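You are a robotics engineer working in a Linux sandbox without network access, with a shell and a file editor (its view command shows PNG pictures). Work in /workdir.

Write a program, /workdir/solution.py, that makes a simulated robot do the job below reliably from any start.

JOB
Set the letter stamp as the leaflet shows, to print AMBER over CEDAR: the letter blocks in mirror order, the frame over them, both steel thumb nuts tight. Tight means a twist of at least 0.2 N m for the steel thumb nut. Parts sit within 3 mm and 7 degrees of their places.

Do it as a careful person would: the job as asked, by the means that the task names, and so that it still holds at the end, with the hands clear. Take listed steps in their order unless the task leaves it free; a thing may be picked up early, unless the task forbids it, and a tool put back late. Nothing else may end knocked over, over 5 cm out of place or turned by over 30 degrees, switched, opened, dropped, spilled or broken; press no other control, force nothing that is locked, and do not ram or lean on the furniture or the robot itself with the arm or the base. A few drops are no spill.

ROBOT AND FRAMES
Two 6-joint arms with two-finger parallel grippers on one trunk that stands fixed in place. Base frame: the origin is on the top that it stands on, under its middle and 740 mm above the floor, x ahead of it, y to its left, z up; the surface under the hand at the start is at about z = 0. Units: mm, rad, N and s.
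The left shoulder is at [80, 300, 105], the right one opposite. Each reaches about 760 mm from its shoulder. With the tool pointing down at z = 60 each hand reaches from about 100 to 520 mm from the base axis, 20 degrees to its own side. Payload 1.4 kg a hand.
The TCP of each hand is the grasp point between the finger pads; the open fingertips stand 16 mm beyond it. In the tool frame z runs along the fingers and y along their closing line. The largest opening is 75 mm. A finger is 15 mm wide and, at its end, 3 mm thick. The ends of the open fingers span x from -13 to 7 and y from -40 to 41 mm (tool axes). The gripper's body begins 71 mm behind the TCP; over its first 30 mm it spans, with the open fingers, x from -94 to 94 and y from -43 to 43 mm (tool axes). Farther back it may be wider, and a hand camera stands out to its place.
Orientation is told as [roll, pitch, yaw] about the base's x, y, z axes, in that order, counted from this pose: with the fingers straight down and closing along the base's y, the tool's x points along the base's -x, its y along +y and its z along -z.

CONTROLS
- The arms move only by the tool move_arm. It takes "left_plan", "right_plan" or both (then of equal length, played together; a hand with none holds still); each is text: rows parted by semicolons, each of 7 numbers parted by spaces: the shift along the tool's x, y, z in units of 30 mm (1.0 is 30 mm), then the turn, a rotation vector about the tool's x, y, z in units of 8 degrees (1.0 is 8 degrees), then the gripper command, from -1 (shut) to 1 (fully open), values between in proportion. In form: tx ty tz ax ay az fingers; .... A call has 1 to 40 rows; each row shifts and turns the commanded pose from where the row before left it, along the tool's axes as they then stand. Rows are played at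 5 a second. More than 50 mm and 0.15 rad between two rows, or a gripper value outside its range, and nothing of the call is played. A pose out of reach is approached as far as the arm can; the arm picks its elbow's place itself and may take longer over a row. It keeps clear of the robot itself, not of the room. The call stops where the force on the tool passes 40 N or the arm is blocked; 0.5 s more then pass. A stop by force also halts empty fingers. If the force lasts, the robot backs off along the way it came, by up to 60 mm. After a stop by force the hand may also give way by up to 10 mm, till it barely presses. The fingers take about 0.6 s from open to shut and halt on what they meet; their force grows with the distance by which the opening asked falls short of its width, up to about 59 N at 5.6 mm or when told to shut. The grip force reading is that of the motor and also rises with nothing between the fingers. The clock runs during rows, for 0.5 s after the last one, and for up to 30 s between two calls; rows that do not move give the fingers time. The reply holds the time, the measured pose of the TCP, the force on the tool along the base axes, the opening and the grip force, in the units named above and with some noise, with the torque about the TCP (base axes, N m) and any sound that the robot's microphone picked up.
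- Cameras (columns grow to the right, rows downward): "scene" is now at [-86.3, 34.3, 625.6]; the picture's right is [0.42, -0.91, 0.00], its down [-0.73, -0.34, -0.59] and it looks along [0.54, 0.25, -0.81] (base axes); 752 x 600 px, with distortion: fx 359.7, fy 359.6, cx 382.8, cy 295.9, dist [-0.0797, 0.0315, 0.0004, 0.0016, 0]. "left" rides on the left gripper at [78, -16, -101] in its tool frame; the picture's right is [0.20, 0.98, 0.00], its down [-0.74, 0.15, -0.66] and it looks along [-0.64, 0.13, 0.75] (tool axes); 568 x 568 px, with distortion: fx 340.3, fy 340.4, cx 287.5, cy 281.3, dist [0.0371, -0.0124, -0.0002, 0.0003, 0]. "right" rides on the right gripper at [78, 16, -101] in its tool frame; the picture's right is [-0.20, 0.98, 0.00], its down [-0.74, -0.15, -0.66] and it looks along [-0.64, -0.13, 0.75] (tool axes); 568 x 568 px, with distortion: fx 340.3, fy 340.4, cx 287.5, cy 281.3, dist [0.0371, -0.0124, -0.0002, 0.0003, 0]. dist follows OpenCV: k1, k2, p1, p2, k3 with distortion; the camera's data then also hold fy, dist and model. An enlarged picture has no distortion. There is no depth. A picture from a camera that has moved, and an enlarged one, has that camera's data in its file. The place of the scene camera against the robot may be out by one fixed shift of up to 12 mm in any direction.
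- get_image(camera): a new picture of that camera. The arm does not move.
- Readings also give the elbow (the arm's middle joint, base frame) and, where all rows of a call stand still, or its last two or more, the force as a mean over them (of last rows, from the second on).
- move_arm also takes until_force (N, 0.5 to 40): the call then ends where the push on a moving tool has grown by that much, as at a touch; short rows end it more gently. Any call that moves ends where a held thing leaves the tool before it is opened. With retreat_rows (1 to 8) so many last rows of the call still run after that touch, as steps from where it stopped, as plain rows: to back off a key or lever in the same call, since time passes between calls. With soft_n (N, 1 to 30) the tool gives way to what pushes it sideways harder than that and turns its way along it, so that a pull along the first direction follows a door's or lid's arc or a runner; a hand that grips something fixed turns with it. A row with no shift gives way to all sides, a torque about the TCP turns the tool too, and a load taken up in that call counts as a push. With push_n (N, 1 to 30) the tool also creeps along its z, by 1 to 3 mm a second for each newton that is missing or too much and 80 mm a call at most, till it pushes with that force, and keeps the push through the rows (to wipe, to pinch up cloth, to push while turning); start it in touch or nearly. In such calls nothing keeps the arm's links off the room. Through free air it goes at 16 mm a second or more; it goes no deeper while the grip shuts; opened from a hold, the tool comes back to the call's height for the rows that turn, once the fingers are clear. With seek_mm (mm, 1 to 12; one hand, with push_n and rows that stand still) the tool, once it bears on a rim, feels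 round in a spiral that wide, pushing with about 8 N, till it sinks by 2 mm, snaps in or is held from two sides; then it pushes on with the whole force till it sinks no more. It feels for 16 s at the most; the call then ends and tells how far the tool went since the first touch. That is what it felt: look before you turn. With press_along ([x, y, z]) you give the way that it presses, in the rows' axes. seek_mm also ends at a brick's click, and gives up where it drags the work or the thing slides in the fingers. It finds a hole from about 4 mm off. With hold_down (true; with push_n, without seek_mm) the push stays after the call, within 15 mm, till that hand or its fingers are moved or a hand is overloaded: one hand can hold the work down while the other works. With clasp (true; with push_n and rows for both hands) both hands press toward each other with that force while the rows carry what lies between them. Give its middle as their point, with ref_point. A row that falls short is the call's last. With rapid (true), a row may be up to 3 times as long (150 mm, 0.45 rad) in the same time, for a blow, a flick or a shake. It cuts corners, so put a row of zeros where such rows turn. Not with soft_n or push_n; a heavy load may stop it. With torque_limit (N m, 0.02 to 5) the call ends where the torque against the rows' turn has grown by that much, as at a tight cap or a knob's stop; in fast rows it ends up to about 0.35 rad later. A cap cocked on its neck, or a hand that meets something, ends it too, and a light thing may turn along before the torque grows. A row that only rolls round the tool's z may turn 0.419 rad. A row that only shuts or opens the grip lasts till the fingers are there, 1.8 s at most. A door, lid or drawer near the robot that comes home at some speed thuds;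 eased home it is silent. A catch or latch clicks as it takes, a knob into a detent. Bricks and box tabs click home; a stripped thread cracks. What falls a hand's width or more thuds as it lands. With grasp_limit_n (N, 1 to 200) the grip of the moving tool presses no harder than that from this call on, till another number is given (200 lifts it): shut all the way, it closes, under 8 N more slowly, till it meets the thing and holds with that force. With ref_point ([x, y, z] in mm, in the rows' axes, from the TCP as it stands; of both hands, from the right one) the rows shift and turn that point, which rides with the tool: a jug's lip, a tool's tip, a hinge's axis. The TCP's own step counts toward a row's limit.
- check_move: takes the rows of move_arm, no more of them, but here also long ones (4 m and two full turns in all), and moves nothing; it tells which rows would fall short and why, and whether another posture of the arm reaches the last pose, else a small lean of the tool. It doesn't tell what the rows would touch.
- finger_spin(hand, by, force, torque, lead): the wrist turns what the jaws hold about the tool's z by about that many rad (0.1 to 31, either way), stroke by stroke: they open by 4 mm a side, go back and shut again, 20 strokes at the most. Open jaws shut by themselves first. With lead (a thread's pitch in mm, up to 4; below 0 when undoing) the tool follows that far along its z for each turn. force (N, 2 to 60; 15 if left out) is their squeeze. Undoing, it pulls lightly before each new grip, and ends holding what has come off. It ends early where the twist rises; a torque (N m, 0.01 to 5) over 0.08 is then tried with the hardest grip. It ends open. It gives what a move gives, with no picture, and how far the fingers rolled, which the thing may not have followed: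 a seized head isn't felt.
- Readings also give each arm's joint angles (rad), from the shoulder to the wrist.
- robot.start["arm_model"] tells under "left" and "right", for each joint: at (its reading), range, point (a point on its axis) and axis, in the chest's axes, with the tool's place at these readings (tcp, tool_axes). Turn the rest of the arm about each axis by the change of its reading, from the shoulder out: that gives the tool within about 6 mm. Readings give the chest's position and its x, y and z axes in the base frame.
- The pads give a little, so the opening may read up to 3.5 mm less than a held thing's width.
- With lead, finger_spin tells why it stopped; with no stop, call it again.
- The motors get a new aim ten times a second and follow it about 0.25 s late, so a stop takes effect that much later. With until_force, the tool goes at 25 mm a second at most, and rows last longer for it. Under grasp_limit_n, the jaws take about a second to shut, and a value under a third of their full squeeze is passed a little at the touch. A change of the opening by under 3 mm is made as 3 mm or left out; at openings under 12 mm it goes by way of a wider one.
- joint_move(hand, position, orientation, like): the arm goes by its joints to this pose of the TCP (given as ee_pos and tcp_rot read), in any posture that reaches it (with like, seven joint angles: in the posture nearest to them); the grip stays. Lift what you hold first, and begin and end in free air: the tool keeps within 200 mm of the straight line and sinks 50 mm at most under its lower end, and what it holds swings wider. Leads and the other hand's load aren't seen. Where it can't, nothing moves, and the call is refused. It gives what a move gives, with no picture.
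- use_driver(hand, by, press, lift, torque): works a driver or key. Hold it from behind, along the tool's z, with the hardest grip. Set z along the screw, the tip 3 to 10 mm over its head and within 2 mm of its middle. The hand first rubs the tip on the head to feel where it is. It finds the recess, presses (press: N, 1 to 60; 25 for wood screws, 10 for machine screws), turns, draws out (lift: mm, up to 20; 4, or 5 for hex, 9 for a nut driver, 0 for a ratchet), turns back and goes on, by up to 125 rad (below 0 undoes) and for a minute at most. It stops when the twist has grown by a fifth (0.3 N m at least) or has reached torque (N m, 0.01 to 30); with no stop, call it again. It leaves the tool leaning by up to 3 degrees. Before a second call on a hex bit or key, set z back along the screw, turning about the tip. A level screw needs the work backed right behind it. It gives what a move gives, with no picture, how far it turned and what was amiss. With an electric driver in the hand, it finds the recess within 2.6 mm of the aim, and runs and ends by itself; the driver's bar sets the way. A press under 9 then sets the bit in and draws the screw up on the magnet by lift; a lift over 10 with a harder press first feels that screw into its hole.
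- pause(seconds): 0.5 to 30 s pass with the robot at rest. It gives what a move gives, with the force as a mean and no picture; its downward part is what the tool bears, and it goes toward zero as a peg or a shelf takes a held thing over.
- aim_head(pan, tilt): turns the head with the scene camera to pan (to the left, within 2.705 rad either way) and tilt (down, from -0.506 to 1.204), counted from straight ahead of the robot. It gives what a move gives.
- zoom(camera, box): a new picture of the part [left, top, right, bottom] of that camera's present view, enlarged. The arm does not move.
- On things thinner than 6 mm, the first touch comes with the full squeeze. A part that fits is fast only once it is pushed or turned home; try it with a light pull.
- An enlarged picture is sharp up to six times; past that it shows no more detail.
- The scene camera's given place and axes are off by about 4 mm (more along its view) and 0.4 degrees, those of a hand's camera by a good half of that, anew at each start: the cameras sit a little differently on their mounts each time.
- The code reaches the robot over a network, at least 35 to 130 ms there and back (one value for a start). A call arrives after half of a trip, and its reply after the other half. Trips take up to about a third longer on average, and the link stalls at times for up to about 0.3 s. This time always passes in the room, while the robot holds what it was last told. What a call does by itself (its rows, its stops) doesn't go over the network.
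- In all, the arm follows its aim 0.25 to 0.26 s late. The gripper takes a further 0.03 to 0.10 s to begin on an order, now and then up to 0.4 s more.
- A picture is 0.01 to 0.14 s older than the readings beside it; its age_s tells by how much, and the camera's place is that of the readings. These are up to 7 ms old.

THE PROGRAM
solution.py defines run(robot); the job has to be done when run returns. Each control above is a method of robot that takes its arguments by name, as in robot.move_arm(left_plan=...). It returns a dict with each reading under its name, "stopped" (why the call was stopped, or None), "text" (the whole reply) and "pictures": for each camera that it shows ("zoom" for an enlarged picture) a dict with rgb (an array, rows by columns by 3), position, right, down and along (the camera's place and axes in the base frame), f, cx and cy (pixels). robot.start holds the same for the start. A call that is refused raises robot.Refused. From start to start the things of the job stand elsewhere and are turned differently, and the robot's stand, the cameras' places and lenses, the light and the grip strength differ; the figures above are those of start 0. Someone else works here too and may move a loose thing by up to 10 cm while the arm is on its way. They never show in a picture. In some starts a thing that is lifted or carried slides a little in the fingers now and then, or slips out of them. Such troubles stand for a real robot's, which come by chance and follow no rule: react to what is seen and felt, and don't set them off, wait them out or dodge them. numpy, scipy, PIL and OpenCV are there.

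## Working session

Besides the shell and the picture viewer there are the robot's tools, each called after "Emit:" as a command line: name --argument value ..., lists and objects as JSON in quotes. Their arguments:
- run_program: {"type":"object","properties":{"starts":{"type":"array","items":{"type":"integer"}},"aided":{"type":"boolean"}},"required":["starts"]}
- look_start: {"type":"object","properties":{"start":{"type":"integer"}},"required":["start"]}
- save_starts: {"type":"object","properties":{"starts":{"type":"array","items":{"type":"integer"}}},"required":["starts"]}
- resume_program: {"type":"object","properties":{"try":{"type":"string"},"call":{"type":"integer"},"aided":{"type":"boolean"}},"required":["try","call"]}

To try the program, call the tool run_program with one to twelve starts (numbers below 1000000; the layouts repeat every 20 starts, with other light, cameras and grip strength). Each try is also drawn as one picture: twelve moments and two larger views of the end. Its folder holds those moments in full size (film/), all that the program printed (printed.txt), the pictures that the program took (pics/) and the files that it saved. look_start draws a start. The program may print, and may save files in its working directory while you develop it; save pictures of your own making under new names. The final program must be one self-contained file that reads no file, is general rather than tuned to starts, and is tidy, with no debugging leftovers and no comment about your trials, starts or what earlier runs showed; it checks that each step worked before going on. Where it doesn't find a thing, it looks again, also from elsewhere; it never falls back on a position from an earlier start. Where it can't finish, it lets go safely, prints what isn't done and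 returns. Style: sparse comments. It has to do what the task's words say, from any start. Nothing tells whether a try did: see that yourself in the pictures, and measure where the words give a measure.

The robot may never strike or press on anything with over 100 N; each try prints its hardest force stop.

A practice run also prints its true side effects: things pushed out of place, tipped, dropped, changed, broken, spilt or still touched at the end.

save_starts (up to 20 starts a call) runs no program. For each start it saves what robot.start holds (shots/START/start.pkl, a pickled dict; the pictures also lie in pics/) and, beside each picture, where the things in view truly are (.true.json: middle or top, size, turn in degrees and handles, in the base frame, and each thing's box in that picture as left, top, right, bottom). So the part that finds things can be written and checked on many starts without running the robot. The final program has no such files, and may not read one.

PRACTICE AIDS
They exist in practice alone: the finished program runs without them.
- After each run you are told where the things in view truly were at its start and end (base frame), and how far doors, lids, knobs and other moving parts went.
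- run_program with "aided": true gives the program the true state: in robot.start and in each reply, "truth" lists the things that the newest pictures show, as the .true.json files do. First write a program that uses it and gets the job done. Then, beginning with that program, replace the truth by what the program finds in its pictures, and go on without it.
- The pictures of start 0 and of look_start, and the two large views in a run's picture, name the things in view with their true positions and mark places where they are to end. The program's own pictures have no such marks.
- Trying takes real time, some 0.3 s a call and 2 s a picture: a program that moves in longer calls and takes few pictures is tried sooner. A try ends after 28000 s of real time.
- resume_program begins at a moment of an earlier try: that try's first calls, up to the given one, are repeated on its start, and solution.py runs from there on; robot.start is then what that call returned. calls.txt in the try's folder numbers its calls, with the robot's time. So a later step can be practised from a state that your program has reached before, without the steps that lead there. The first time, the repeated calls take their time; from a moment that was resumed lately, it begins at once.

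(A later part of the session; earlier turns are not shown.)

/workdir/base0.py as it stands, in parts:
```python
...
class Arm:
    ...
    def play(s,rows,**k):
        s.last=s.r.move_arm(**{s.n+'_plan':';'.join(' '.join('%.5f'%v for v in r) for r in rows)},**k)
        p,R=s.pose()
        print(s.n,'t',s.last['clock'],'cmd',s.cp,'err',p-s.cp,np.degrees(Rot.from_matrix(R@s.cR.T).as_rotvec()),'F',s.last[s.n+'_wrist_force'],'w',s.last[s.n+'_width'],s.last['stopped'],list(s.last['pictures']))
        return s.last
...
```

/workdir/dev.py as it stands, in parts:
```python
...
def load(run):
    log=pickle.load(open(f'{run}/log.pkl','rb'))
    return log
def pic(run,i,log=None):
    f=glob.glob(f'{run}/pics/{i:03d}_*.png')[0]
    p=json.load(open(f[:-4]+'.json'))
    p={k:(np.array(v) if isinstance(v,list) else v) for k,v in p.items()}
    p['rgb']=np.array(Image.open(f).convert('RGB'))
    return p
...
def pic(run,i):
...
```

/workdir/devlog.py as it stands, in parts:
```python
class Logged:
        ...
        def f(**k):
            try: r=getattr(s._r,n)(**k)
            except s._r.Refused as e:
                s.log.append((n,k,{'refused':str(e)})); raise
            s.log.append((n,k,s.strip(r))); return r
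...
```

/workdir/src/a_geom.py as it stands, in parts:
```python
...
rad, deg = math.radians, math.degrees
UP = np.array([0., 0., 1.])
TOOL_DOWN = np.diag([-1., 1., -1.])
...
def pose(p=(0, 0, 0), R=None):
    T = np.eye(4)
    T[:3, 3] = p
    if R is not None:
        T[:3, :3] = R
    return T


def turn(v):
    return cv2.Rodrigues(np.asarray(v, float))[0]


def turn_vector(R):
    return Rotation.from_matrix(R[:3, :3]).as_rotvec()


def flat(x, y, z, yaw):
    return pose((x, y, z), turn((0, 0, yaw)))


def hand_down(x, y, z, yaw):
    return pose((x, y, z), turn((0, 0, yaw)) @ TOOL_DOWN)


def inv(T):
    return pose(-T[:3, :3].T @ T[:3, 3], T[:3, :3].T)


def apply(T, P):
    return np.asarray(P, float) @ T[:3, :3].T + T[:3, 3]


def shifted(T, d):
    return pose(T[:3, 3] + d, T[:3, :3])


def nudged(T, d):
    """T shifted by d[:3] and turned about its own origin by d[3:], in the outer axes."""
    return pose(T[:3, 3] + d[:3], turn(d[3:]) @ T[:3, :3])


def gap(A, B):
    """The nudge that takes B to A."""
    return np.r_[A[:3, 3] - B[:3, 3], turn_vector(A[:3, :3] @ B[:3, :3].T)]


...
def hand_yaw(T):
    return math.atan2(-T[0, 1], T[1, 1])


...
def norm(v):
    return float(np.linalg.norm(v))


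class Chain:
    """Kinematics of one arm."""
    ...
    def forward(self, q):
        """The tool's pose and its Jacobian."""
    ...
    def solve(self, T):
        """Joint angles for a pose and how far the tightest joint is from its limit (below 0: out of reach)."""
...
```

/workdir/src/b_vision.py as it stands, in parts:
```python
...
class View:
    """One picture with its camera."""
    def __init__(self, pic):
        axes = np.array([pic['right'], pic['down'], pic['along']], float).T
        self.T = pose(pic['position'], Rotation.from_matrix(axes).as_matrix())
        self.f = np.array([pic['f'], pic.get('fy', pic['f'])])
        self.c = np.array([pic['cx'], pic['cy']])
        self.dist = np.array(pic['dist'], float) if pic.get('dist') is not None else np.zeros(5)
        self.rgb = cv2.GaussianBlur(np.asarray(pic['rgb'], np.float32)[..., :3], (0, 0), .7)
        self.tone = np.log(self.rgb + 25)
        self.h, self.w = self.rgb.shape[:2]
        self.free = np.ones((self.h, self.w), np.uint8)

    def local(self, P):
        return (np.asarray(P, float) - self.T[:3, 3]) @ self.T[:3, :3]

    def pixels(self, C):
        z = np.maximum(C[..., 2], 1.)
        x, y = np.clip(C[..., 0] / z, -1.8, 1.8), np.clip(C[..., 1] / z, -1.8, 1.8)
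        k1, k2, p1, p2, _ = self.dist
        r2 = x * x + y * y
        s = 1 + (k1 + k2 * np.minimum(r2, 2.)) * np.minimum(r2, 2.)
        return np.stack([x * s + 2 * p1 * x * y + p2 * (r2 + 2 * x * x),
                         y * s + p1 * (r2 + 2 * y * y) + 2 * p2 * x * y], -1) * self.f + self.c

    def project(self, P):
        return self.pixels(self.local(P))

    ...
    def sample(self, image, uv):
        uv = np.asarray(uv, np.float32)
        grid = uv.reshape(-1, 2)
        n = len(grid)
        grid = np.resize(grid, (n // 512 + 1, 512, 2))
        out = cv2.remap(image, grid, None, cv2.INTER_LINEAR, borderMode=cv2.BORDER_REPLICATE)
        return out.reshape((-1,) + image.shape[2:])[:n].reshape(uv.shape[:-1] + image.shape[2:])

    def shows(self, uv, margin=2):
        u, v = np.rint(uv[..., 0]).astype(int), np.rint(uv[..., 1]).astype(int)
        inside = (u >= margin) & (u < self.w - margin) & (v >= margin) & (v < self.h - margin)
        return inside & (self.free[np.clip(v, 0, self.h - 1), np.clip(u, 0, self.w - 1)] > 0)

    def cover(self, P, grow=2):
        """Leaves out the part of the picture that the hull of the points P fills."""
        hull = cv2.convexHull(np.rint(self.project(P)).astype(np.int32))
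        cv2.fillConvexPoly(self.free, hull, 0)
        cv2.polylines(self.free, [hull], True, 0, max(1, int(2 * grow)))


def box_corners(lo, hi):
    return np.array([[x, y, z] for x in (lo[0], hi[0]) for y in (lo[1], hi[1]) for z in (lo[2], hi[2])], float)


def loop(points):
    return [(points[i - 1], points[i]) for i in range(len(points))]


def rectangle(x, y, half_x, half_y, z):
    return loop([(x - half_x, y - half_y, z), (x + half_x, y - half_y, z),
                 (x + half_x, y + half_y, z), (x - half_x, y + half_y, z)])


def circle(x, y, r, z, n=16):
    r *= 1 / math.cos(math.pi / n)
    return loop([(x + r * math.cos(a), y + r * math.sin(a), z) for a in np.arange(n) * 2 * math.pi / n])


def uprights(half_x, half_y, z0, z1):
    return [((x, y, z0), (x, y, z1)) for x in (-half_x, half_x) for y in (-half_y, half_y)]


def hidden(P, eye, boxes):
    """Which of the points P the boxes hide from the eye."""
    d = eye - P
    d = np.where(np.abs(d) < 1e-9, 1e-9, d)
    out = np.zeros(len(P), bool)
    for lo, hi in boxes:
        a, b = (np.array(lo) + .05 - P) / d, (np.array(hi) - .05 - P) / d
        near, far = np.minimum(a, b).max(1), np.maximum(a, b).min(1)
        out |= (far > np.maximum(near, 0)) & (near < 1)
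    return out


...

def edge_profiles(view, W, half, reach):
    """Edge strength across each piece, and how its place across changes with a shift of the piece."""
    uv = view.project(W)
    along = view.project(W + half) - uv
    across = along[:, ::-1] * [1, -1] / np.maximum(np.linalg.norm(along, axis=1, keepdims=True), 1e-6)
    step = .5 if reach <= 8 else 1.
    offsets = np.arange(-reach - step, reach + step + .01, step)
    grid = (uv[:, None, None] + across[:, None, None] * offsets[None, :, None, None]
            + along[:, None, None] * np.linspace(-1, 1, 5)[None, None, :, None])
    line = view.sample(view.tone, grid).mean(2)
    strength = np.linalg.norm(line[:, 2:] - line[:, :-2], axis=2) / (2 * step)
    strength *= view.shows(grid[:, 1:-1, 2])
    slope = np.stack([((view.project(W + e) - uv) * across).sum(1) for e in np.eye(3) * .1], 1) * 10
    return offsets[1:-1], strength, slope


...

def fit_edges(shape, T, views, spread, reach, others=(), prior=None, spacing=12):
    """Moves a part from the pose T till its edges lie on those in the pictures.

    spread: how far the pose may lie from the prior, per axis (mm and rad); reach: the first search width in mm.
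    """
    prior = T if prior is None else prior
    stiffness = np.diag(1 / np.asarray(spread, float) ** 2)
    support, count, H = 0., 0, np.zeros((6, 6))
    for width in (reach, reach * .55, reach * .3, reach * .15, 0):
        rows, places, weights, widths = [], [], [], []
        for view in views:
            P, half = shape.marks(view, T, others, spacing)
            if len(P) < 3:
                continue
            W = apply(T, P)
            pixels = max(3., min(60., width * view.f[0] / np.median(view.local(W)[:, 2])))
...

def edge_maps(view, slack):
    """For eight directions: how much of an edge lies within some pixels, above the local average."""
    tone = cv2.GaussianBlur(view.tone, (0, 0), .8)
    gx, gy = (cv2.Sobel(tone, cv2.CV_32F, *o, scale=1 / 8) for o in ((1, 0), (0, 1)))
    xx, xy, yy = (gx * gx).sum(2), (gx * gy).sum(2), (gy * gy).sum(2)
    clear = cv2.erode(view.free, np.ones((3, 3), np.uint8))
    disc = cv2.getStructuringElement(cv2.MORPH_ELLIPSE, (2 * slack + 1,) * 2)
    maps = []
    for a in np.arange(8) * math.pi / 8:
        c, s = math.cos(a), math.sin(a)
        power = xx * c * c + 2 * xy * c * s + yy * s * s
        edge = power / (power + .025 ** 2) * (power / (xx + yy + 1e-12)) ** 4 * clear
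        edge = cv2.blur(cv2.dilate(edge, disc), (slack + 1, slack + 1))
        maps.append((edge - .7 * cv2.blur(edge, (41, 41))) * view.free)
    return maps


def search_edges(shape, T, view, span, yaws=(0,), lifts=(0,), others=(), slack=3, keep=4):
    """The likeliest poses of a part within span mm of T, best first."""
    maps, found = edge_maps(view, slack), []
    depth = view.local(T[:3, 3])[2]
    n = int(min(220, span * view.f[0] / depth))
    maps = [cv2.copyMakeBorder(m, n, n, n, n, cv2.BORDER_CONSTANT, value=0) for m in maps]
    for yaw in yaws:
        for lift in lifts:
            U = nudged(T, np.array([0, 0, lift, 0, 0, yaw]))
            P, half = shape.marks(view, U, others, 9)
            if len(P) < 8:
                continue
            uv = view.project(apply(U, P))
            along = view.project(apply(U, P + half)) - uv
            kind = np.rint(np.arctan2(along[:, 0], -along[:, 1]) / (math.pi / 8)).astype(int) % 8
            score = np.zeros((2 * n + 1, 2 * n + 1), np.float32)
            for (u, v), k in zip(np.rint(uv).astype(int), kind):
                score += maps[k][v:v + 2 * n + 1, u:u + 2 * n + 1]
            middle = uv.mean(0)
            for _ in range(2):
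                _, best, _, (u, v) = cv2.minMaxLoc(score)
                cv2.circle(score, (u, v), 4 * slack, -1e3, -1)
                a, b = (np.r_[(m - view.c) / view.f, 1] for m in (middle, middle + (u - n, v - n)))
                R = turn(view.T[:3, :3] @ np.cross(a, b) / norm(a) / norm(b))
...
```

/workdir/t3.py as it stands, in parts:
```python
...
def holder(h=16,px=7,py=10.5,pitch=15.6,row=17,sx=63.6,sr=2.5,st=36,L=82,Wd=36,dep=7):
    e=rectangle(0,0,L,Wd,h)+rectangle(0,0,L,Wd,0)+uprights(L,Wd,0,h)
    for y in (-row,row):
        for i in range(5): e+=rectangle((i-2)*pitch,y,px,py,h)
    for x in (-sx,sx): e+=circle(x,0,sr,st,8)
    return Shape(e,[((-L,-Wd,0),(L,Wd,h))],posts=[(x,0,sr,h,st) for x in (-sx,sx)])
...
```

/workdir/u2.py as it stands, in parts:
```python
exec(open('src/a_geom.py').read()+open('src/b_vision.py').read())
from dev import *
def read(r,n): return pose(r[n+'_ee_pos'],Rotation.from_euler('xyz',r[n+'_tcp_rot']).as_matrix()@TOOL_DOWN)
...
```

View /tmp/a.png

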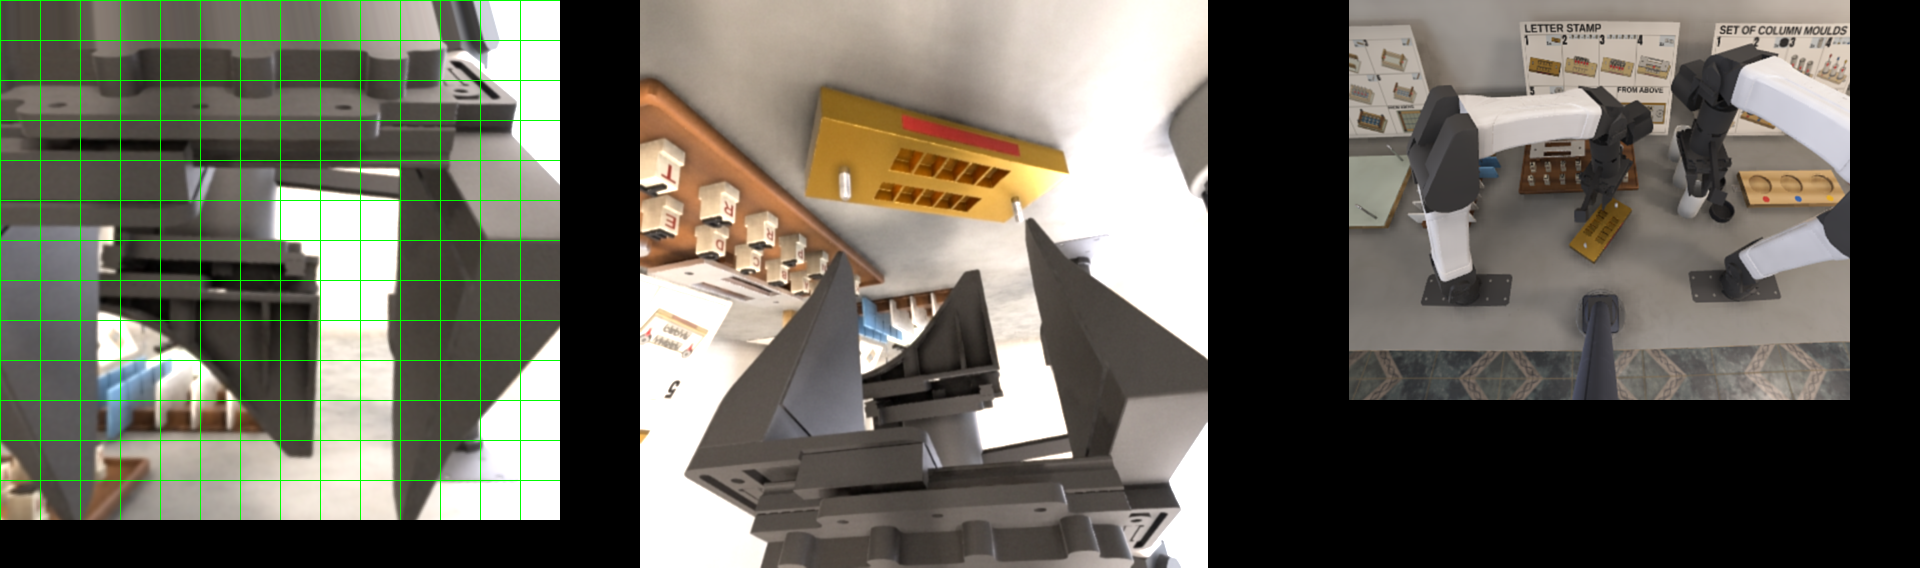

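```bash
cd /workdir; cp -r src src_old; python - <<'E'
s=open('src/b_vision.py').read()
a=s.index('def hidden('); b=s.index('def edge_profiles')
s=s[:a]+'''def grid(xs, ys, z, sign):
    return [(x, y, z, sign) for x in xs for y in ys]


class Shape:
    """A part as straight edges, upright cylinders (x, y, r, z0, z1), boxes that hide things, and spots
    (x, y, z, sign) that do or don't have the colour of what it stands on."""

    def __init__(self, edges=(), boxes=(), posts=(), spots=(), frames=None):
        self.edges = np.array(edges, float).reshape(-1, 2, 3)
        self.boxes = np.array(boxes, float).reshape(-1, 2, 3)
        self.posts = np.array(posts, float).reshape(-1, 5)
        self.spots = np.array(spots, float).reshape(-1, 4)
        self.frames = np.array([np.eye(4)] * len(self.boxes) if frames is None else frames).reshape(-1, 4, 4)

    @staticmethod
    def joined(members):
        edges, boxes, posts, spots, frames = [], [], [], [], []
        for shape, T in members:
            edges += list(apply(T, shape.edges))
            boxes += list(shape.boxes)
            frames += list(shape.frames @ inv(T))
            spots += [(*apply(T, s[:3]), s[3]) for s in shape.spots]
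            for x, y, r, z0, z1 in shape.posts:
                a, b = apply(T, [(x, y, z0), (x, y, z1)])
                if b[2] - a[2] > .9 * (z1 - z0):
                    posts.append((a[0], a[1], r, a[2], b[2]))
        return Shape(edges, boxes, posts, spots, frames)

    def hides(self, P, eye):
        """Which of the points P are hidden from the eye."""
        both = np.vstack([P, eye]) @ self.frames[:, :3, :3].transpose(0, 2, 1) + self.frames[:, None, :3, 3]
        P, d = both[:, :-1], both[:, -1:] - both[:, :-1]
        d = np.where(np.abs(d) < 1e-9, 1e-9, d)
        a, b = (self.boxes[:, :1] + .05 - P) / d, (self.boxes[:, 1:] - .05 - P) / d
        near, far = np.minimum(a, b).max(2), np.maximum(a, b).min(2)
        return ((far > np.maximum(near, 0)) & (near < 1)).any(0)

    def outline(self, eye):
        edges = [self.edges]
        for x, y, r, z0, z1 in self.posts:
            toward = math.atan2(eye[1] - y, eye[0] - x)
            spread = math.acos(min(1., r / max(r, math.hypot(eye[0] - x, eye[1] - y))))
            arc = [(x + r * math.cos(a), y + r * math.sin(a)) for a in toward + np.linspace(-spread, spread, 9)]
            edges.append([((*p, z0), (*p, z1)) for p in (arc[0], arc[-1])])
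            edges.append([((*a, z0), (*b, z0)) for a, b in zip(arc, arc[1:])])
        return np.concatenate(edges)

    def visible(self, P, view, T, others):
        W, eye = apply(T, P), view.T[:3, 3]
        keep = view.shows(view.project(W), 4) & (view.local(W)[:, 2] > 20)
        keep[keep] = ~self.hides(P[keep], apply(inv(T), eye))
        if others is not None:
            keep[keep] = ~others.hides(W[keep], eye)
        return keep

    def marks(self, view, T, others=None, spacing=12):
        """Short visible pieces of the edges: their middles and half-lengths, in the part's axes."""
        edges = self.outline(apply(inv(T), view.T[:3, 3]))
        ends = view.project(apply(T, edges))
        length = np.linalg.norm(ends[:, 1] - ends[:, 0], axis=1)
        count = np.clip(np.rint(length / spacing), 1, 60).astype(int) * (length > 3)
        which = np.repeat(np.arange(len(edges)), count)
        step = (edges[which, 1] - edges[which, 0]) / count[which, None]
        rank = np.arange(len(which)) - np.repeat(np.cumsum(count) - count, count)
        P = edges[which, 0] + step * (rank + .5)[:, None]
        keep = self.visible(P, view, T, others)
        return P[keep], step[keep] * .4

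    def seen_spots(self, view, T, others=None):
        spots = self.spots[self.visible(self.spots[:, :3], view, T, others)]
        return view.project(apply(T, spots[:, :3])), spots[:, 3]

    def match(self, view, T, colour, others=None):
        """The share of the spots that have the colour expected."""
        uv, sign = self.seen_spots(view, T, others)
        return float((sign * view.sample(view.colour(colour), uv)).mean() + 1) / 2 if len(uv) else 0.


'''+s[b:]
s=s.replace('''        self.free = np.ones((self.h, self.w), np.uint8)
''','''        self.free = np.ones((self.h, self.w), np.uint8)
        self.maps = {}

    def colour(self, name):
        """A map from -1 to 1 of how much each pixel looks like brass, wood or red paint."""
        if name not in self.maps:
            tone = np.log(self.rgb + 8)
            a, b = tone[..., 0] - tone[..., 1] - .05, tone[..., 1] - tone[..., 2] - .09
            margins = {'brass': (b - .45, .6 * b - a), 'red': (a - .3, a - b - .25),
                       'wood': (a - .17, b - .1, a - .55 * b, 2.2 * b - a)}[name]
            self.maps[name] = np.clip(np.min(margins, 0) / .06, -1, 1)
        return self.maps[name]
''')
s=s.replace('''def fit_edges(shape, T, views, spread, reach, others=(), prior=None, spacing=12):
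    """Moves a part from the pose T till its edges lie on those in the pictures.

    spread: how far the pose may lie from the prior, per axis (mm and rad); reach: the first search width in mm.
    """
    prior = T if prior is None else prior
    stiffness = np.diag(1 / np.asarray(spread, float) ** 2)
''','''def doubt(spread, T=np.eye(4)):
    """The covariance of a nudge, from its spread along and about the axes of T (mm and rad)."""
    axes = np.kron(np.eye(2), T[:3, :3])
    return axes @ np.diag(np.square(spread)) @ axes.T


def fit_edges(shape, T, views, covariance, reach, others=None, prior=None, spacing=12):
    """Moves a part from the pose T till its edges lie on those in the pictures, searching reach mm wide."""
    prior = T if prior is None else prior
    stiffness = np.linalg.inv(covariance)
''')
a=s.index('def edge_maps')
s=s[:a]+'''def edge_maps(view, slack):
    """For eight directions: how much of an edge lies within some pixels, above the local average."""
    if slack not in view.maps:
        tone = cv2.GaussianBlur(view.tone, (0, 0), .8)
        gx, gy = (cv2.Sobel(tone, cv2.CV_32F, *o, scale=1 / 8) for o in ((1, 0), (0, 1)))
        xx, xy, yy = (gx * gx).sum(2), (gx * gy).sum(2), (gy * gy).sum(2)
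        clear = cv2.erode(view.free, np.ones((3, 3), np.uint8))
        disc = cv2.getStructuringElement(cv2.MORPH_ELLIPSE, (2 * slack + 1,) * 2)
        view.maps[slack] = []
        for a in np.arange(8) * math.pi / 8:
            c, s = math.cos(a), math.sin(a)
            power = xx * c * c + 2 * xy * c * s + yy * s * s
            edge = power / (power + .025 ** 2) * (power / (xx + yy + 1e-12)) ** 4 * clear
            edge = cv2.blur(cv2.dilate(edge, disc), (slack + 1, slack + 1))
            view.maps[slack].append((edge - .7 * cv2.blur(edge, (41, 41))) * view.free)
    return view.maps[slack]


def search_edges(shape, T, view, span, yaws=(0,), lifts=(0,), others=None, colour=None, slack=3, keep=4):
    """The likeliest poses of a part within span mm of T with their scores, best first."""
    maps, found = list(edge_maps(view, slack)), []
    if colour:
        maps.append(cv2.blur(view.colour(colour), (5, 5)) * view.free)
    n = max(2, int(min(220, span * view.f[0] / max(50., view.local(T[:3, 3])[2]))))
    maps = [cv2.copyMakeBorder(m, n, n, n, n, cv2.BORDER_CONSTANT, value=0) for m in maps]
    for yaw in yaws:
        for lift in lifts:
            U = nudged(T, np.array([0, 0, lift, 0, 0, yaw]))
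            P, half = shape.marks(view, U, others, 9)
            if len(P) < 8:
                continue
            uv = view.project(apply(U, P))
            along = view.project(apply(U, P + half)) - uv
            kind = np.rint(np.arctan2(along[:, 0], -along[:, 1]) / (math.pi / 8)).astype(int) % 8
            terms = [(maps[k], p, 1 / len(P)) for p, k in zip(uv, kind)]
            if colour:
                spots, signs = shape.seen_spots(view, U, others)
                terms += [(maps[8], p, .4 * sign / len(signs)) for p, sign in zip(spots, signs)]
            score = np.zeros((2 * n + 1, 2 * n + 1), np.float32)
            for image, p, weight in terms:
                u, v = np.rint(p).astype(int)
                score = cv2.scaleAdd(image[v:v + 2 * n + 1, u:u + 2 * n + 1], weight, score)
            middle, eye = uv.mean(0), view.T[:3, 3]
            for _ in range(2):
                _, best, _, (u, v) = cv2.minMaxLoc(score)
                cv2.circle(score, (u, v), 4 * slack, -1e3, -1)
                a, b = (np.r_[(m - view.c) / view.f, 1] for m in (middle, middle + (u - n, v - n)))
                R = turn(view.T[:3, :3] @ np.cross(a, b) / norm(a) / norm(b))
                found.append((best, pose(eye + R @ (U[:3, 3] - eye), R @ U[:3, :3])))
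    return sorted(found, key=lambda f: -f[0])[:keep]
'''
open('src/b_vision.py','w').write(s)
E
cat > src/c_parts.py <<'E'


# ---------------------------------------------------------------- the parts (origins: middle of the underside)

ROWS = (('AMBER', 17.03), ('CEDAR', -17.03))
PITCH, RIM, POCKET_DEPTH, STUD_X, STUD_TOP = 15.63, 21., 8., 64., 40.
TRAY_FLOOR = 6.
LETTER_TOP, GLYPH_TOP = 23., 26.4
FRAME_TOP, FRAME_HALF = 5.5, (78.05, 29.65)
NUT_RADIUS, NUT_BOSS, NUT_TOP = 12.2, 4., 15.2
TIP = 14.8


def letter_shape():
    profile = [(-10, 0), (10, 0), (10, 8), (7.5, 8), (7.5, LETTER_TOP), (-7.5, LETTER_TOP), (-7.5, 8), (-10, 8)]
    edges = [((-6.5, y, z), (6.5, y, z)) for y, z in profile]
    for x in (-6.5, 6.5):
        edges += loop([(x, y, z) for y, z in profile])
    boxes = [((-6.5, -10, 0), (6.5, 10, 8)), ((-6.5, -7.5, 0), (6.5, 7.5, LETTER_TOP)),
             ((-5, -6.3, 0), (5, 6.3, GLYPH_TOP))]
    return Shape(edges, boxes, spots=grid((-6.5, 6.5), (0,), 12, -1) + grid((0,), (-10, 10), 4, -1)
                 + grid((0,), (0,), GLYPH_TOP, -1))


def holder_shape():
    edges = rectangle(0, 0, 82, 36, RIM) + rectangle(0, 0, 82, 36, 5) + uprights(82, 36, 5, RIM)
    for _, y in ROWS:
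        for i in range(5):
            edges += rectangle((i - 2) * PITCH, y, 7, 10.5, RIM)
    for x in (-STUD_X, STUD_X):
        edges += circle(x, 0, 3, STUD_TOP, 8)
    spots = (grid(np.linspace(-77, 77, 10), (-32, 32), RIM, 1) + grid((-77, -47, 47, 77), (-18, 0, 18), RIM, 1)
             + grid(np.linspace(-77, 77, 6), (-43, 43), RIM, -1) + grid((-89, 89), np.linspace(-30, 30, 6), RIM, -1))
    shape = Shape(edges, [((-82, -36, 5), (82, 36, RIM))], [(x, 0, 3, RIM, STUD_TOP) for x in (-STUD_X, STUD_X)], spots)
    return shape


def frame_shape():
    (x, y), z = FRAME_HALF, FRAME_TOP
    edges = rectangle(0, 0, x, y, z) + rectangle(0, 0, x, y, 0)
    for s in (-1, 1):
        edges += rectangle(0, s * 17.05, 38.7, 8.2, z) + circle(s * STUD_X, 0, 3.3, z, 10)
    boxes = [((-x, -y, 0), (-38.7, y, z)), ((38.7, -y, 0), (x, y, z)), ((-x, -8.85, 0), (x, 8.85, z)),
             ((-x, -y, 0), (x, -25.25, z)), ((-x, 25.25, 0), (x, y, z))]
    spots = grid((-72, -48, 48, 72), (-22, 22), z, -1) + grid((-45, -15, 15, 45), (0,), z, -1)
    return Shape(edges, boxes, spots=spots)


def nut_shape():
    edges = circle(0, 0, NUT_RADIUS, NUT_TOP, 16) + circle(0, 0, 3, NUT_TOP, 8)
    boxes = [((-a, -b, NUT_BOSS), (a, b, NUT_TOP)) for a, b in ((8.4, 8.4), (11, 4.5), (4.5, 11))]
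    return Shape(edges, boxes, [(0, 0, NUT_RADIUS, NUT_BOSS, NUT_TOP)], grid((-6, 6), (-6, 6), NUT_TOP, -1))


def tray_shape():
    x, y = 159.7, 88.75
    spots = (grid(np.linspace(-150, 150, 15), (-80, -33, 14, 80), TRAY_FLOOR, 1)
             + grid(np.linspace(-150, 150, 11), (-y - 12, y + 12), 10, -1)
             + grid((-x - 12, x + 12), np.linspace(-80, 80, 7), 10, -1))
    return Shape(rectangle(0, 0, x, y, 10.2) + rectangle(0, 0, x, y, .7), [((-x, -y, .7), (x, y, 5.9))], spots=spots)


def finger_shape(opening):
    """The outlines of the open fingers as their own camera sees them."""
    back = np.array([(7.3, 2.2, TIP - 1), (7.9, 6.8, -14), (8.85, 16.6, -40)])
    pad = np.array([(7, 0, TIP), (-5.7, 0, TIP), (-34.2, 0, -25)])
    lines = [(line + (0, opening / 2, 0)) * (1, s, 1) for line in (back, pad) for s in (-1, 1)]
    return Shape([edge for line in lines for edge in zip(line, line[1:])])


def finger_hulls(opening):
    sections = [[(x, y + opening / 2, z) for x in xs for y in (0, thick)] for xs, thick, z in
                (((-5.7, 7.3), 2.5, TIP), ((-26.5, 7.9), 6.8, -14), ((-56, 11), 25, -55))]
    hulls = [np.array(a + b) * (1, s, 1) for a, b in zip(sections, sections[1:]) for s in (-1, 1)]
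    return hulls + [box_corners((-70, -62, -95), (18, 62, -56))]


LETTER, HOLDER, FRAME, NUT, TRAY = letter_shape(), holder_shape(), frame_shape(), nut_shape(), tray_shape()
E
```

```text
(no output)
```

```bash
cd /workdir; cat > u14.py <<'E'
exec(open('src/a_geom.py').read())
from dev import *
names=set()
for s in range(20):
    th={}
    for c in ('scene','left','right'):
        for t in json.load(open(f'shots/{s}/pics/000_{c}.true.json'))['things']: th[(t['name'],tuple(t['centre']))]=t
    th=list(th.values()); names|={(t['name'],t['size'][2]) for t in th}
    H=[t for t in th if 'holder' in t['name']][0]; T=flat(*H['centre'][:2],0,rad(H['yaw']))
    studs=apply(T,[(-64,0,0),(64,0,0)])[:,:2]
    P=np.array([t['centre'][:2] for t in th if 'pipe' in t['name']])
    C=[t for t in th if t['name']=='letter c']
    d=np.linalg.norm(studs[:,None]-P[None],axis=2).min()-25 if len(P) else -1
    print(s,H['centre'][:2],H['yaw'],'C',C[0]['centre'][:2] if C else None,C[0]['yaw'] if C else None,'stud-pipe',round(d),P.tolist(),'pole',np.linalg.norm(studs-[-15,0],axis=1).min().round())
print(names)
E
python u14.py
```

```text
0 [258.0, 111.0] -88.0 C [394.0, 48.0] -91.0 stud-pipe 259 [[433.0, -225.0], [343.0, -225.0]] pole 279.0
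1 [199.0, -12.0] 132.0 C [406.0, -77.0] -87.0 stud-pipe 302 [[433.0, -325.0]] pole 175.0
2 [262.0, 91.0] 94.0 C [406.0, -50.0] -90.0 stud-pipe 335 [[433.0, -325.0], [343.0, -325.0]] pole 283.0
3 [164.0, 40.0] 113.0 C [367.0, 63.0] -74.0 stud-pipe 232 [[433.0, -225.0], [343.0, -225.0]] pole 183.0
4 [156.0, -15.0] 126.0 C [375.0, -37.0] -82.0 stud-pipe 273 [[433.0, -325.0], [343.0, -325.0]] pole 138.0
5 [156.0, -19.0] 158.0 C [361.0, 26.0] -84.0 stud-pipe 197 [[433.0, -225.0], [343.0, -225.0]] pole 112.0
6 [167.0, 106.0] -126.0 C [345.0, 215.0] -91.0 stud-pipe -1 [] pole 154.0
7 [200.0, 49.0] 5.0 C [395.0, 7.0] -86.0 stud-pipe 266 [[433.0, -225.0], [343.0, -225.0]] pole 157.0
8 [207.0, 205.0] 92.0 C [356.0, 144.0] -93.0 stud-pipe -1 [] pole 265.0
9 [198.0, 38.0] 95.0 C [352.0, 151.0] -89.0 stud-pipe 208 [[383.0, -175.0]] pole 220.0
10 [174.0, -24.0] -35.0 C [391.0, -14.0] -94.0 stud-pipe 176 [[433.0, -225.0], [343.0, -225.0]] pole 137.0
11 [246.0, 77.0] -78.0 C [397.0, -74.0] -88.0 stud-pipe 356 [[433.0, -325.0]] pole 275.0
12 [230.0, -42.0] -58.0 C [410.0, 65.0] -91.0 stud-pipe 126 [[433.0, -225.0], [343.0, -225.0]] pole 211.0
13 [259.0, 16.0] 88.0 C [394.0, -23.0] -89.0 stud-pipe 303 [[433.0, -325.0]] pole 276.0
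14 [203.0, -4.0] -36.0 C [391.0, 57.0] -89.0 stud-pipe 178 [[433.0, -225.0], [343.0, -225.0]] pole 170.0
15 [148.0, -1.0] 107.0 C [382.0, 50.0] -89.0 stud-pipe 215 [[433.0, -225.0], [343.0, -225.0]] pole 156.0
16 [255.0, 16.0] -94.0 C [411.0, 15.0] -91.0 stud-pipe 175 [[433.0, -225.0], [343.0, -225.0]] pole 270.0
17 [146.0, -117.0] 151.0 C [380.0, -131.0] -85.0 stud-pipe -1 [] pole 136.0
18 [241.0, 24.0] 72.0 C [404.0, -55.0] -89.0 stud-pipe 288 [[433.0, -325.0], [343.0, -325.0]] pole 239.0
19 [92.0, 133.0] 31.0 C [322.0, 32.0] -92.0 stud-pipe 390 [[383.0, -175.0]] pole 113.0
{('letter r', 26.0), ('letter a', 26.0), ('steel thumb nut', 16.0), ('locking frame', 6.0), ('end cup', 22.0), ('mould pipe', 100.0), ('long divider', 44.0), ('letter b', 26.0), ('letter l', 26.0), ('brass letter holder', 41.0), ('letter t', 26.0), ('letter c', 26.0), ('letter e', 26.0), ('letter k', 26.0), ('letter m', 26.0), ('letter d', 26.0)}
```

```bash
cd /workdir; cat > src/d_hand.py <<'E'


# ---------------------------------------------------------------- what is believed, the cameras and the hands

class Trouble(Exception):
    """A step didn't work."""


class Belief:
    """One Kalman filter over the errors of arms and cameras and the places of tray and holder."""

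    def __init__(self):
        self.x, self.P = np.zeros(0), np.zeros((0, 0))

    def add(self, spread):
        block = slice(len(self.x), len(self.x) + len(spread))
        self.x = np.r_[self.x, np.zeros(len(spread))]
        self.P = np.pad(self.P, (0, len(spread)))
        self.loosen(block, spread)
        return block

    def loosen(self, block, spread, keep=1.):
        self.x[block] *= keep
        self.P[block] *= keep
        self.P[:, block] *= keep
        self.P[block, block] += np.diag(np.square(spread))

    def learn(self, C, S, moved, information):
        """Takes in a fit that moved a pose whose error is C x, with the covariance S before the fit."""
        gain = self.P @ C.T @ np.linalg.inv(S)
        self.x += gain @ moved
        self.P -= gain @ (S - np.linalg.inv(np.linalg.inv(S) + information)) @ gain.T


class Head:
    """The scene camera."""

    def __init__(self, robot, belief):
        self.robot, self.belief = robot, belief
        self.block = belief.add([8, 8, 8] + [rad(.5)] * 3)
        self.wide = None

    @property
    def T(self):
        return nudged(self.wide.given, self.belief.x[self.block])

    def basis(self):
        return np.eye(6)

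    def place(self, view):
        view.T = nudged(view.given, self.belief.x[self.block])
        return view

    def aim(self, pan, tilt):
        self.robot.aim_head(pan=pan, tilt=tilt)
        self.robot.pause(seconds=.5)
        self.belief.loosen(self.block, [1, 1, 1] + [rad(.1)] * 3)
        return self.picture()

    def picture(self):
        self.wide = View(self.robot.get_image(camera='scene')['pictures']['scene'])
        return self.place(self.wide)

    def zoom(self, points, margin):
        """An enlarged picture of some points and margin mm around them."""
        wide = self.place(self.wide)
        uv = wide.project(points)
        middle = (uv.min(0) + uv.max(0)) / 2
        half = np.ptp(uv, axis=0) / 2 + margin * wide.f / wide.local(points)[:, 2].mean()
        half = np.array([1.25, 1.]) * min(280., max(half[0] / 1.25, half[1], 40.))
        middle = np.clip(middle, half, (wide.w, wide.h) - half)
        box = [int(v) for v in (*(middle - half), *(middle + half))]
        return self.place(View(self.robot.zoom(camera='scene', box=box)['pictures']['zoom']))


class Hand:
    """One arm with its gripper and camera. Poses called M are as the arm reads them, those called T are true."""

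    PLAY = np.array([1., 1., .8, rad(.3), rad(.3), rad(.3)])

    def __init__(self, robot, belief, side):
        start = robot.start
        self.robot, self.belief, self.side = robot, belief, side
        self.chain = Chain(start['arm_model'][side], pose(start['chest position'], np.array(start['chest axes']).T))
        self.block = belief.add(np.r_[[rad(2.2)] * 6, [rad(.7)] * 4, [1.] * 3, self.PLAY])
        self.play = slice(self.block.stop - 6, self.block.stop)
        self.note(start)
        self.aim, self.opening = self.M, 75.
        self.lenses = {'wide': inv(self.M) @ View(start['pictures'][side]).given}
        self.mount = np.eye(4)

    def note(self, reply):
        self.reply = reply
        turned = Rotation.from_euler('xyz', reply[self.side + '_tcp_rot']).as_matrix()
        self.M = pose(reply[self.side + '_ee_pos'], turned @ TOOL_DOWN)
        self.width = reply[self.side + '_width']

    def basis(self, M=None):
        """How the true pose depends on joint offsets, sag under the hand's weight, the arm's foot and play."""
        M = self.M if M is None else M
        J = self.chain.forward(self.chain.solve(M)[0])[1]
        lever = J[2] + np.cross(J[3:].T, M[:3, :3] @ (-25, 0, -120))[:, 2]
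        return np.c_[J, J[:, 1:5] * lever[1:5] / (300, 300, 100, 100), np.eye(6)[:, :3], np.eye(6)]

    def true(self, M):
        return nudged(M, self.basis(M) @ self.belief.x[self.block])

    @property
    def T(self):
        return self.true(self.M)

    def command(self, T):
        """The pose to ask for so that the hand truly gets to T."""
        M = T
        for _ in range(2):
            M = nudged(M, gap(T, self.true(M)))
        return M

    # pictures

    def place(self, view):
        view.T = self.T @ self.mount @ self.lenses[view.lens]
        return view

    def picture(self, lens='wide'):
        if lens == 'wide':
            view = View(self.robot.get_image(camera=self.side)['pictures'][self.side])
        else:
            view = View(self.robot.zoom(camera=self.side, box=CLOSE_UP)['pictures']['zoom'])
        view.lens = lens
        self.M = view.given @ inv(self.lenses.setdefault(lens, inv(self.M) @ view.given))
        view.T = self.mount @ self.lenses[lens]
        for hull in finger_hulls(self.width):
            view.cover(hull, .55 * view.f[0] / 140)
        return self.place(view)

    def find_fingers(self):
        """Sets the camera's place on the gripper by where it sees the open fingers."""
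        view = View(self.robot.get_image(camera=self.side)['pictures'][self.side])
        view.T = self.lenses['wide']
        shape, covariance = finger_shape(self.width), doubt([2.5] * 3 + [rad(.2)] * 3)
        guesses = [pose(U[:3, 3]) for _, U in search_edges(shape, np.eye(4), view, 9, keep=2)] + [np.eye(4)]
        fit = max((fit_edges(shape, U, [view], covariance, 5, prior=np.eye(4), spacing=7) for U in guesses),
                  key=lambda f: f.support)
        if fit.support > .75:
            self.mount = inv(fit.T)
        return fit.support > .75

    # moves

    def run(self, poses, openings=None, rest=0, **options):
        """Plays one row for each pose. Returns why it stopped early, if it did."""
        poses = list(poses) or [self.aim]
        openings = [self.opening] * len(poses) if openings is None else list(openings)
        steps = list(zip(poses, openings)) + [(poses[-1], openings[-1])] * rest
        before, stopped = self.M, None
        for first in range(0, len(steps), 40):
            rows = []
            for M, self.opening in steps[first:first + 40]:
                step, self.aim = inv(self.aim) @ M, M
                rows.append((*step[:3, 3] / 30, *turn_vector(step) / rad(8), self.opening / 37.5 - 1))
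            plan = ';'.join(' '.join('%.5f' % v for v in row) for row in rows)
            self.note(self.robot.move_arm(**{self.side + '_plan': plan}, **options))
            stopped = self.reply['stopped'] or ('out of reach' if 'out of reach' in self.reply['text'] else None)
            if stopped or options:
                self.aim = self.M
            if stopped:
                break
        self.moved(before)
        return stopped

    def moved(self, before):
        d = gap(self.M, before)
        keep = math.exp(-(norm(d[:3]) + 100 * norm(d[3:]) + 8) / 150)
        self.belief.loosen(self.play, self.PLAY * math.sqrt(1 - keep ** 2), keep)

    def line(self, M, step=12., start=None, least=1):
        """Poses along the straight way to M."""
        start = self.aim if start is None else start
        d = gap(M, start)
        n = max(least, math.ceil(max(norm(d[:3]) / step, norm(d[3:]) / min(.12, step / 100))))
        return [nudged(start, d * (i + 1) / n) for i in range(n)]

    def reachable(self, M):
        """M, leant outward as far as the arm needs."""
        axis = np.cross(np.r_[M[:2, 3] - self.chain.point[0, :2], 0], UP)
        for lean in np.radians(np.arange(0, 62, 2.)):
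            leant = nudged(M, np.r_[0, 0, 0, axis / norm(axis) * lean])
            if self.chain.solve(leant)[1] > .015:
                return leant
        return M

    def polar(self, M):
        """A pose as bearing, distance and height from the arm's foot, then lean and roll from that bearing."""
        d = M[:2, 3] - self.chain.point[0, :2]
        bearing = math.atan2(d[1], d[0])
        R = turn(-bearing * UP) @ M[:3, :3]
        lean = np.cross(-UP, R[:, 2])
        lean *= math.atan2(norm(lean), -R[2, 2]) / max(norm(lean), 1e-9)
        return np.array([bearing, norm(d), M[2, 3], lean[0], lean[1], hand_yaw(turn(-lean) @ R)])

    def unpolar(self, bearing, distance, z, lean_x, lean_y, roll):
        local = pose((distance, 0, z), turn((lean_x, lean_y, 0)) @ turn(roll * UP) @ TOOL_DOWN)
        return flat(*self.chain.point[0, :2], 0, bearing) @ local

    def way(self, M, height):
        """Poses up to a height, round the arm's foot and down to M."""
        a, b = self.polar(self.aim), self.polar(M)
        top = (0, 0, 1, 0, 0, 0)
        corners = [a, a + np.multiply(top, max(0, height - a[2])), b + np.multiply(top, max(0, height - b[2])), b]
        poses = [self.aim]
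        for (p, q), step in zip(zip(corners, corners[1:]), (14, 28, 18)):
            n = math.ceil(norm((q - p) * (p[1], 1, 1, 250, 250, 220)) / step * 1.3)
            for t in np.arange(1, n + 1) / max(n, 1):
                eased = t - .3 * math.sin(2 * math.pi * t) / (2 * math.pi)
                poses += self.line(self.reachable(self.unpolar(*(p + (q - p) * eased))), 40, poses[-1])
        return poses[1:]

    def wind_up(self, M, start, rise):
        """Poses that come down on M with the slack of the gears always taken up the same way."""
        above = shifted(M, rise * UP)
        q = self.chain.solve(above)[0]
        wound = nudged(above, self.chain.forward(q)[1] @ np.radians(WIND_UP))
        return (self.line(wound, 10, start, 2) + [wound] + self.line(above, 10, wound, 3) + [above]
                + self.line(M, 6, above))

    def come_to(self, M, rise, height=None):
        """Comes down on M from rise mm above it; with a height, from afar and at that height."""
        poses = self.line(shifted(self.aim, rise * UP), 10) if height is None else self.way(shifted(M, rise * UP), height)
        self.check(self.run(poses + self.wind_up(M, (poses or [self.aim])[-1], rise), rest=2))

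    def slide(self, d, step=6., rest=0):
        self.check(self.run(self.line(shifted(self.aim, d), step), rest=rest))

    def check(self, stopped):
        if stopped:
            raise Trouble('the %s hand stopped: %s' % (self.side, stopped))

    def set_opening(self, opening, step=75.):
        start = self.width if self.opening < self.width else self.opening
        n = max(1, math.ceil(abs(opening - start) / step))
        openings = np.linspace(start, opening, n + 1)[1:]
        self.run([self.aim] * n, openings, rest=1)

    def grip(self, width):
        """Shuts the fingers gently on something of about that width; tells whether they hold it."""
        openings = list(np.arange(self.opening - 3.1, width - 7, -3.1)) + [0.]
        self.run([self.aim] * len(openings), openings, rest=1)
        return self.holds(width)

    def holds(self, width):
        return width - 4.2 < self.width < width + 1.2


CLOSE_UP = [137, 80, 437, 380]
WIND_UP = (1., 0, 0, 0, -2.2, 2.5)
E
python - <<'E'
s=open('/workdir/src/b_vision.py').read()
s=s.replace("self.T = pose(pic['position'], Rotation.from_matrix(axes).as_matrix())","self.T = self.given = pose(pic['position'], Rotation.from_matrix(axes).as_matrix())")
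s=s.replace("self.maps = {}","self.maps, self.lens = {}, 'wide'")
open('/workdir/src/b_vision.py','w').write(s)
E
cat > u15.py <<'E'
exec(''.join(open(f'src/{f}.py').read() for f in ('a_geom','b_vision','c_parts','d_hand')))
from dev import *
import time
st=pickle.load(open('shots/0/start.pkl','rb'))
class R: start=st
for n in ('left','right'):
    h=Hand(R,Belief(),n)
    M=hand_down(300,100 if n=='left' else -100,50,-1.5 if n=='left' else 1.5)
    t=time.time(); q,m=h.chain.solve(M); print(time.time()-t,np.degrees(q))
    print(h.chain.forward(q)[1]@np.radians(WIND_UP))
    t=time.time(); w=h.way(M,160); print(len(w),time.time()-t)
    print(h.polar(M), gap(h.unpolar(*h.polar(w[5])),w[5]))
E
python u15.py
```

```text
0.0019843578338623047 [ 45.12  17.82 101.12  61.05  90.   -40.82]
[-9.93 -8.83 -1.1  -0.03  0.03  0.03]
31 0.04363203048706055
[ -0.7  312.32  50.     0.    -0.    -0.8 ] [ 0.  0.  0.  0. -0.  0.]
0.0017886161804199219 [ 45.1   17.8  101.15  61.05  90.   -40.84]
[-9.93  8.83 -1.11  0.03  0.03 -0.03]
31 0.043645620346069336
[  0.69 312.19  50.     0.    -0.     0.81] [ 0.  0.  0. -0. -0.  0.]
```

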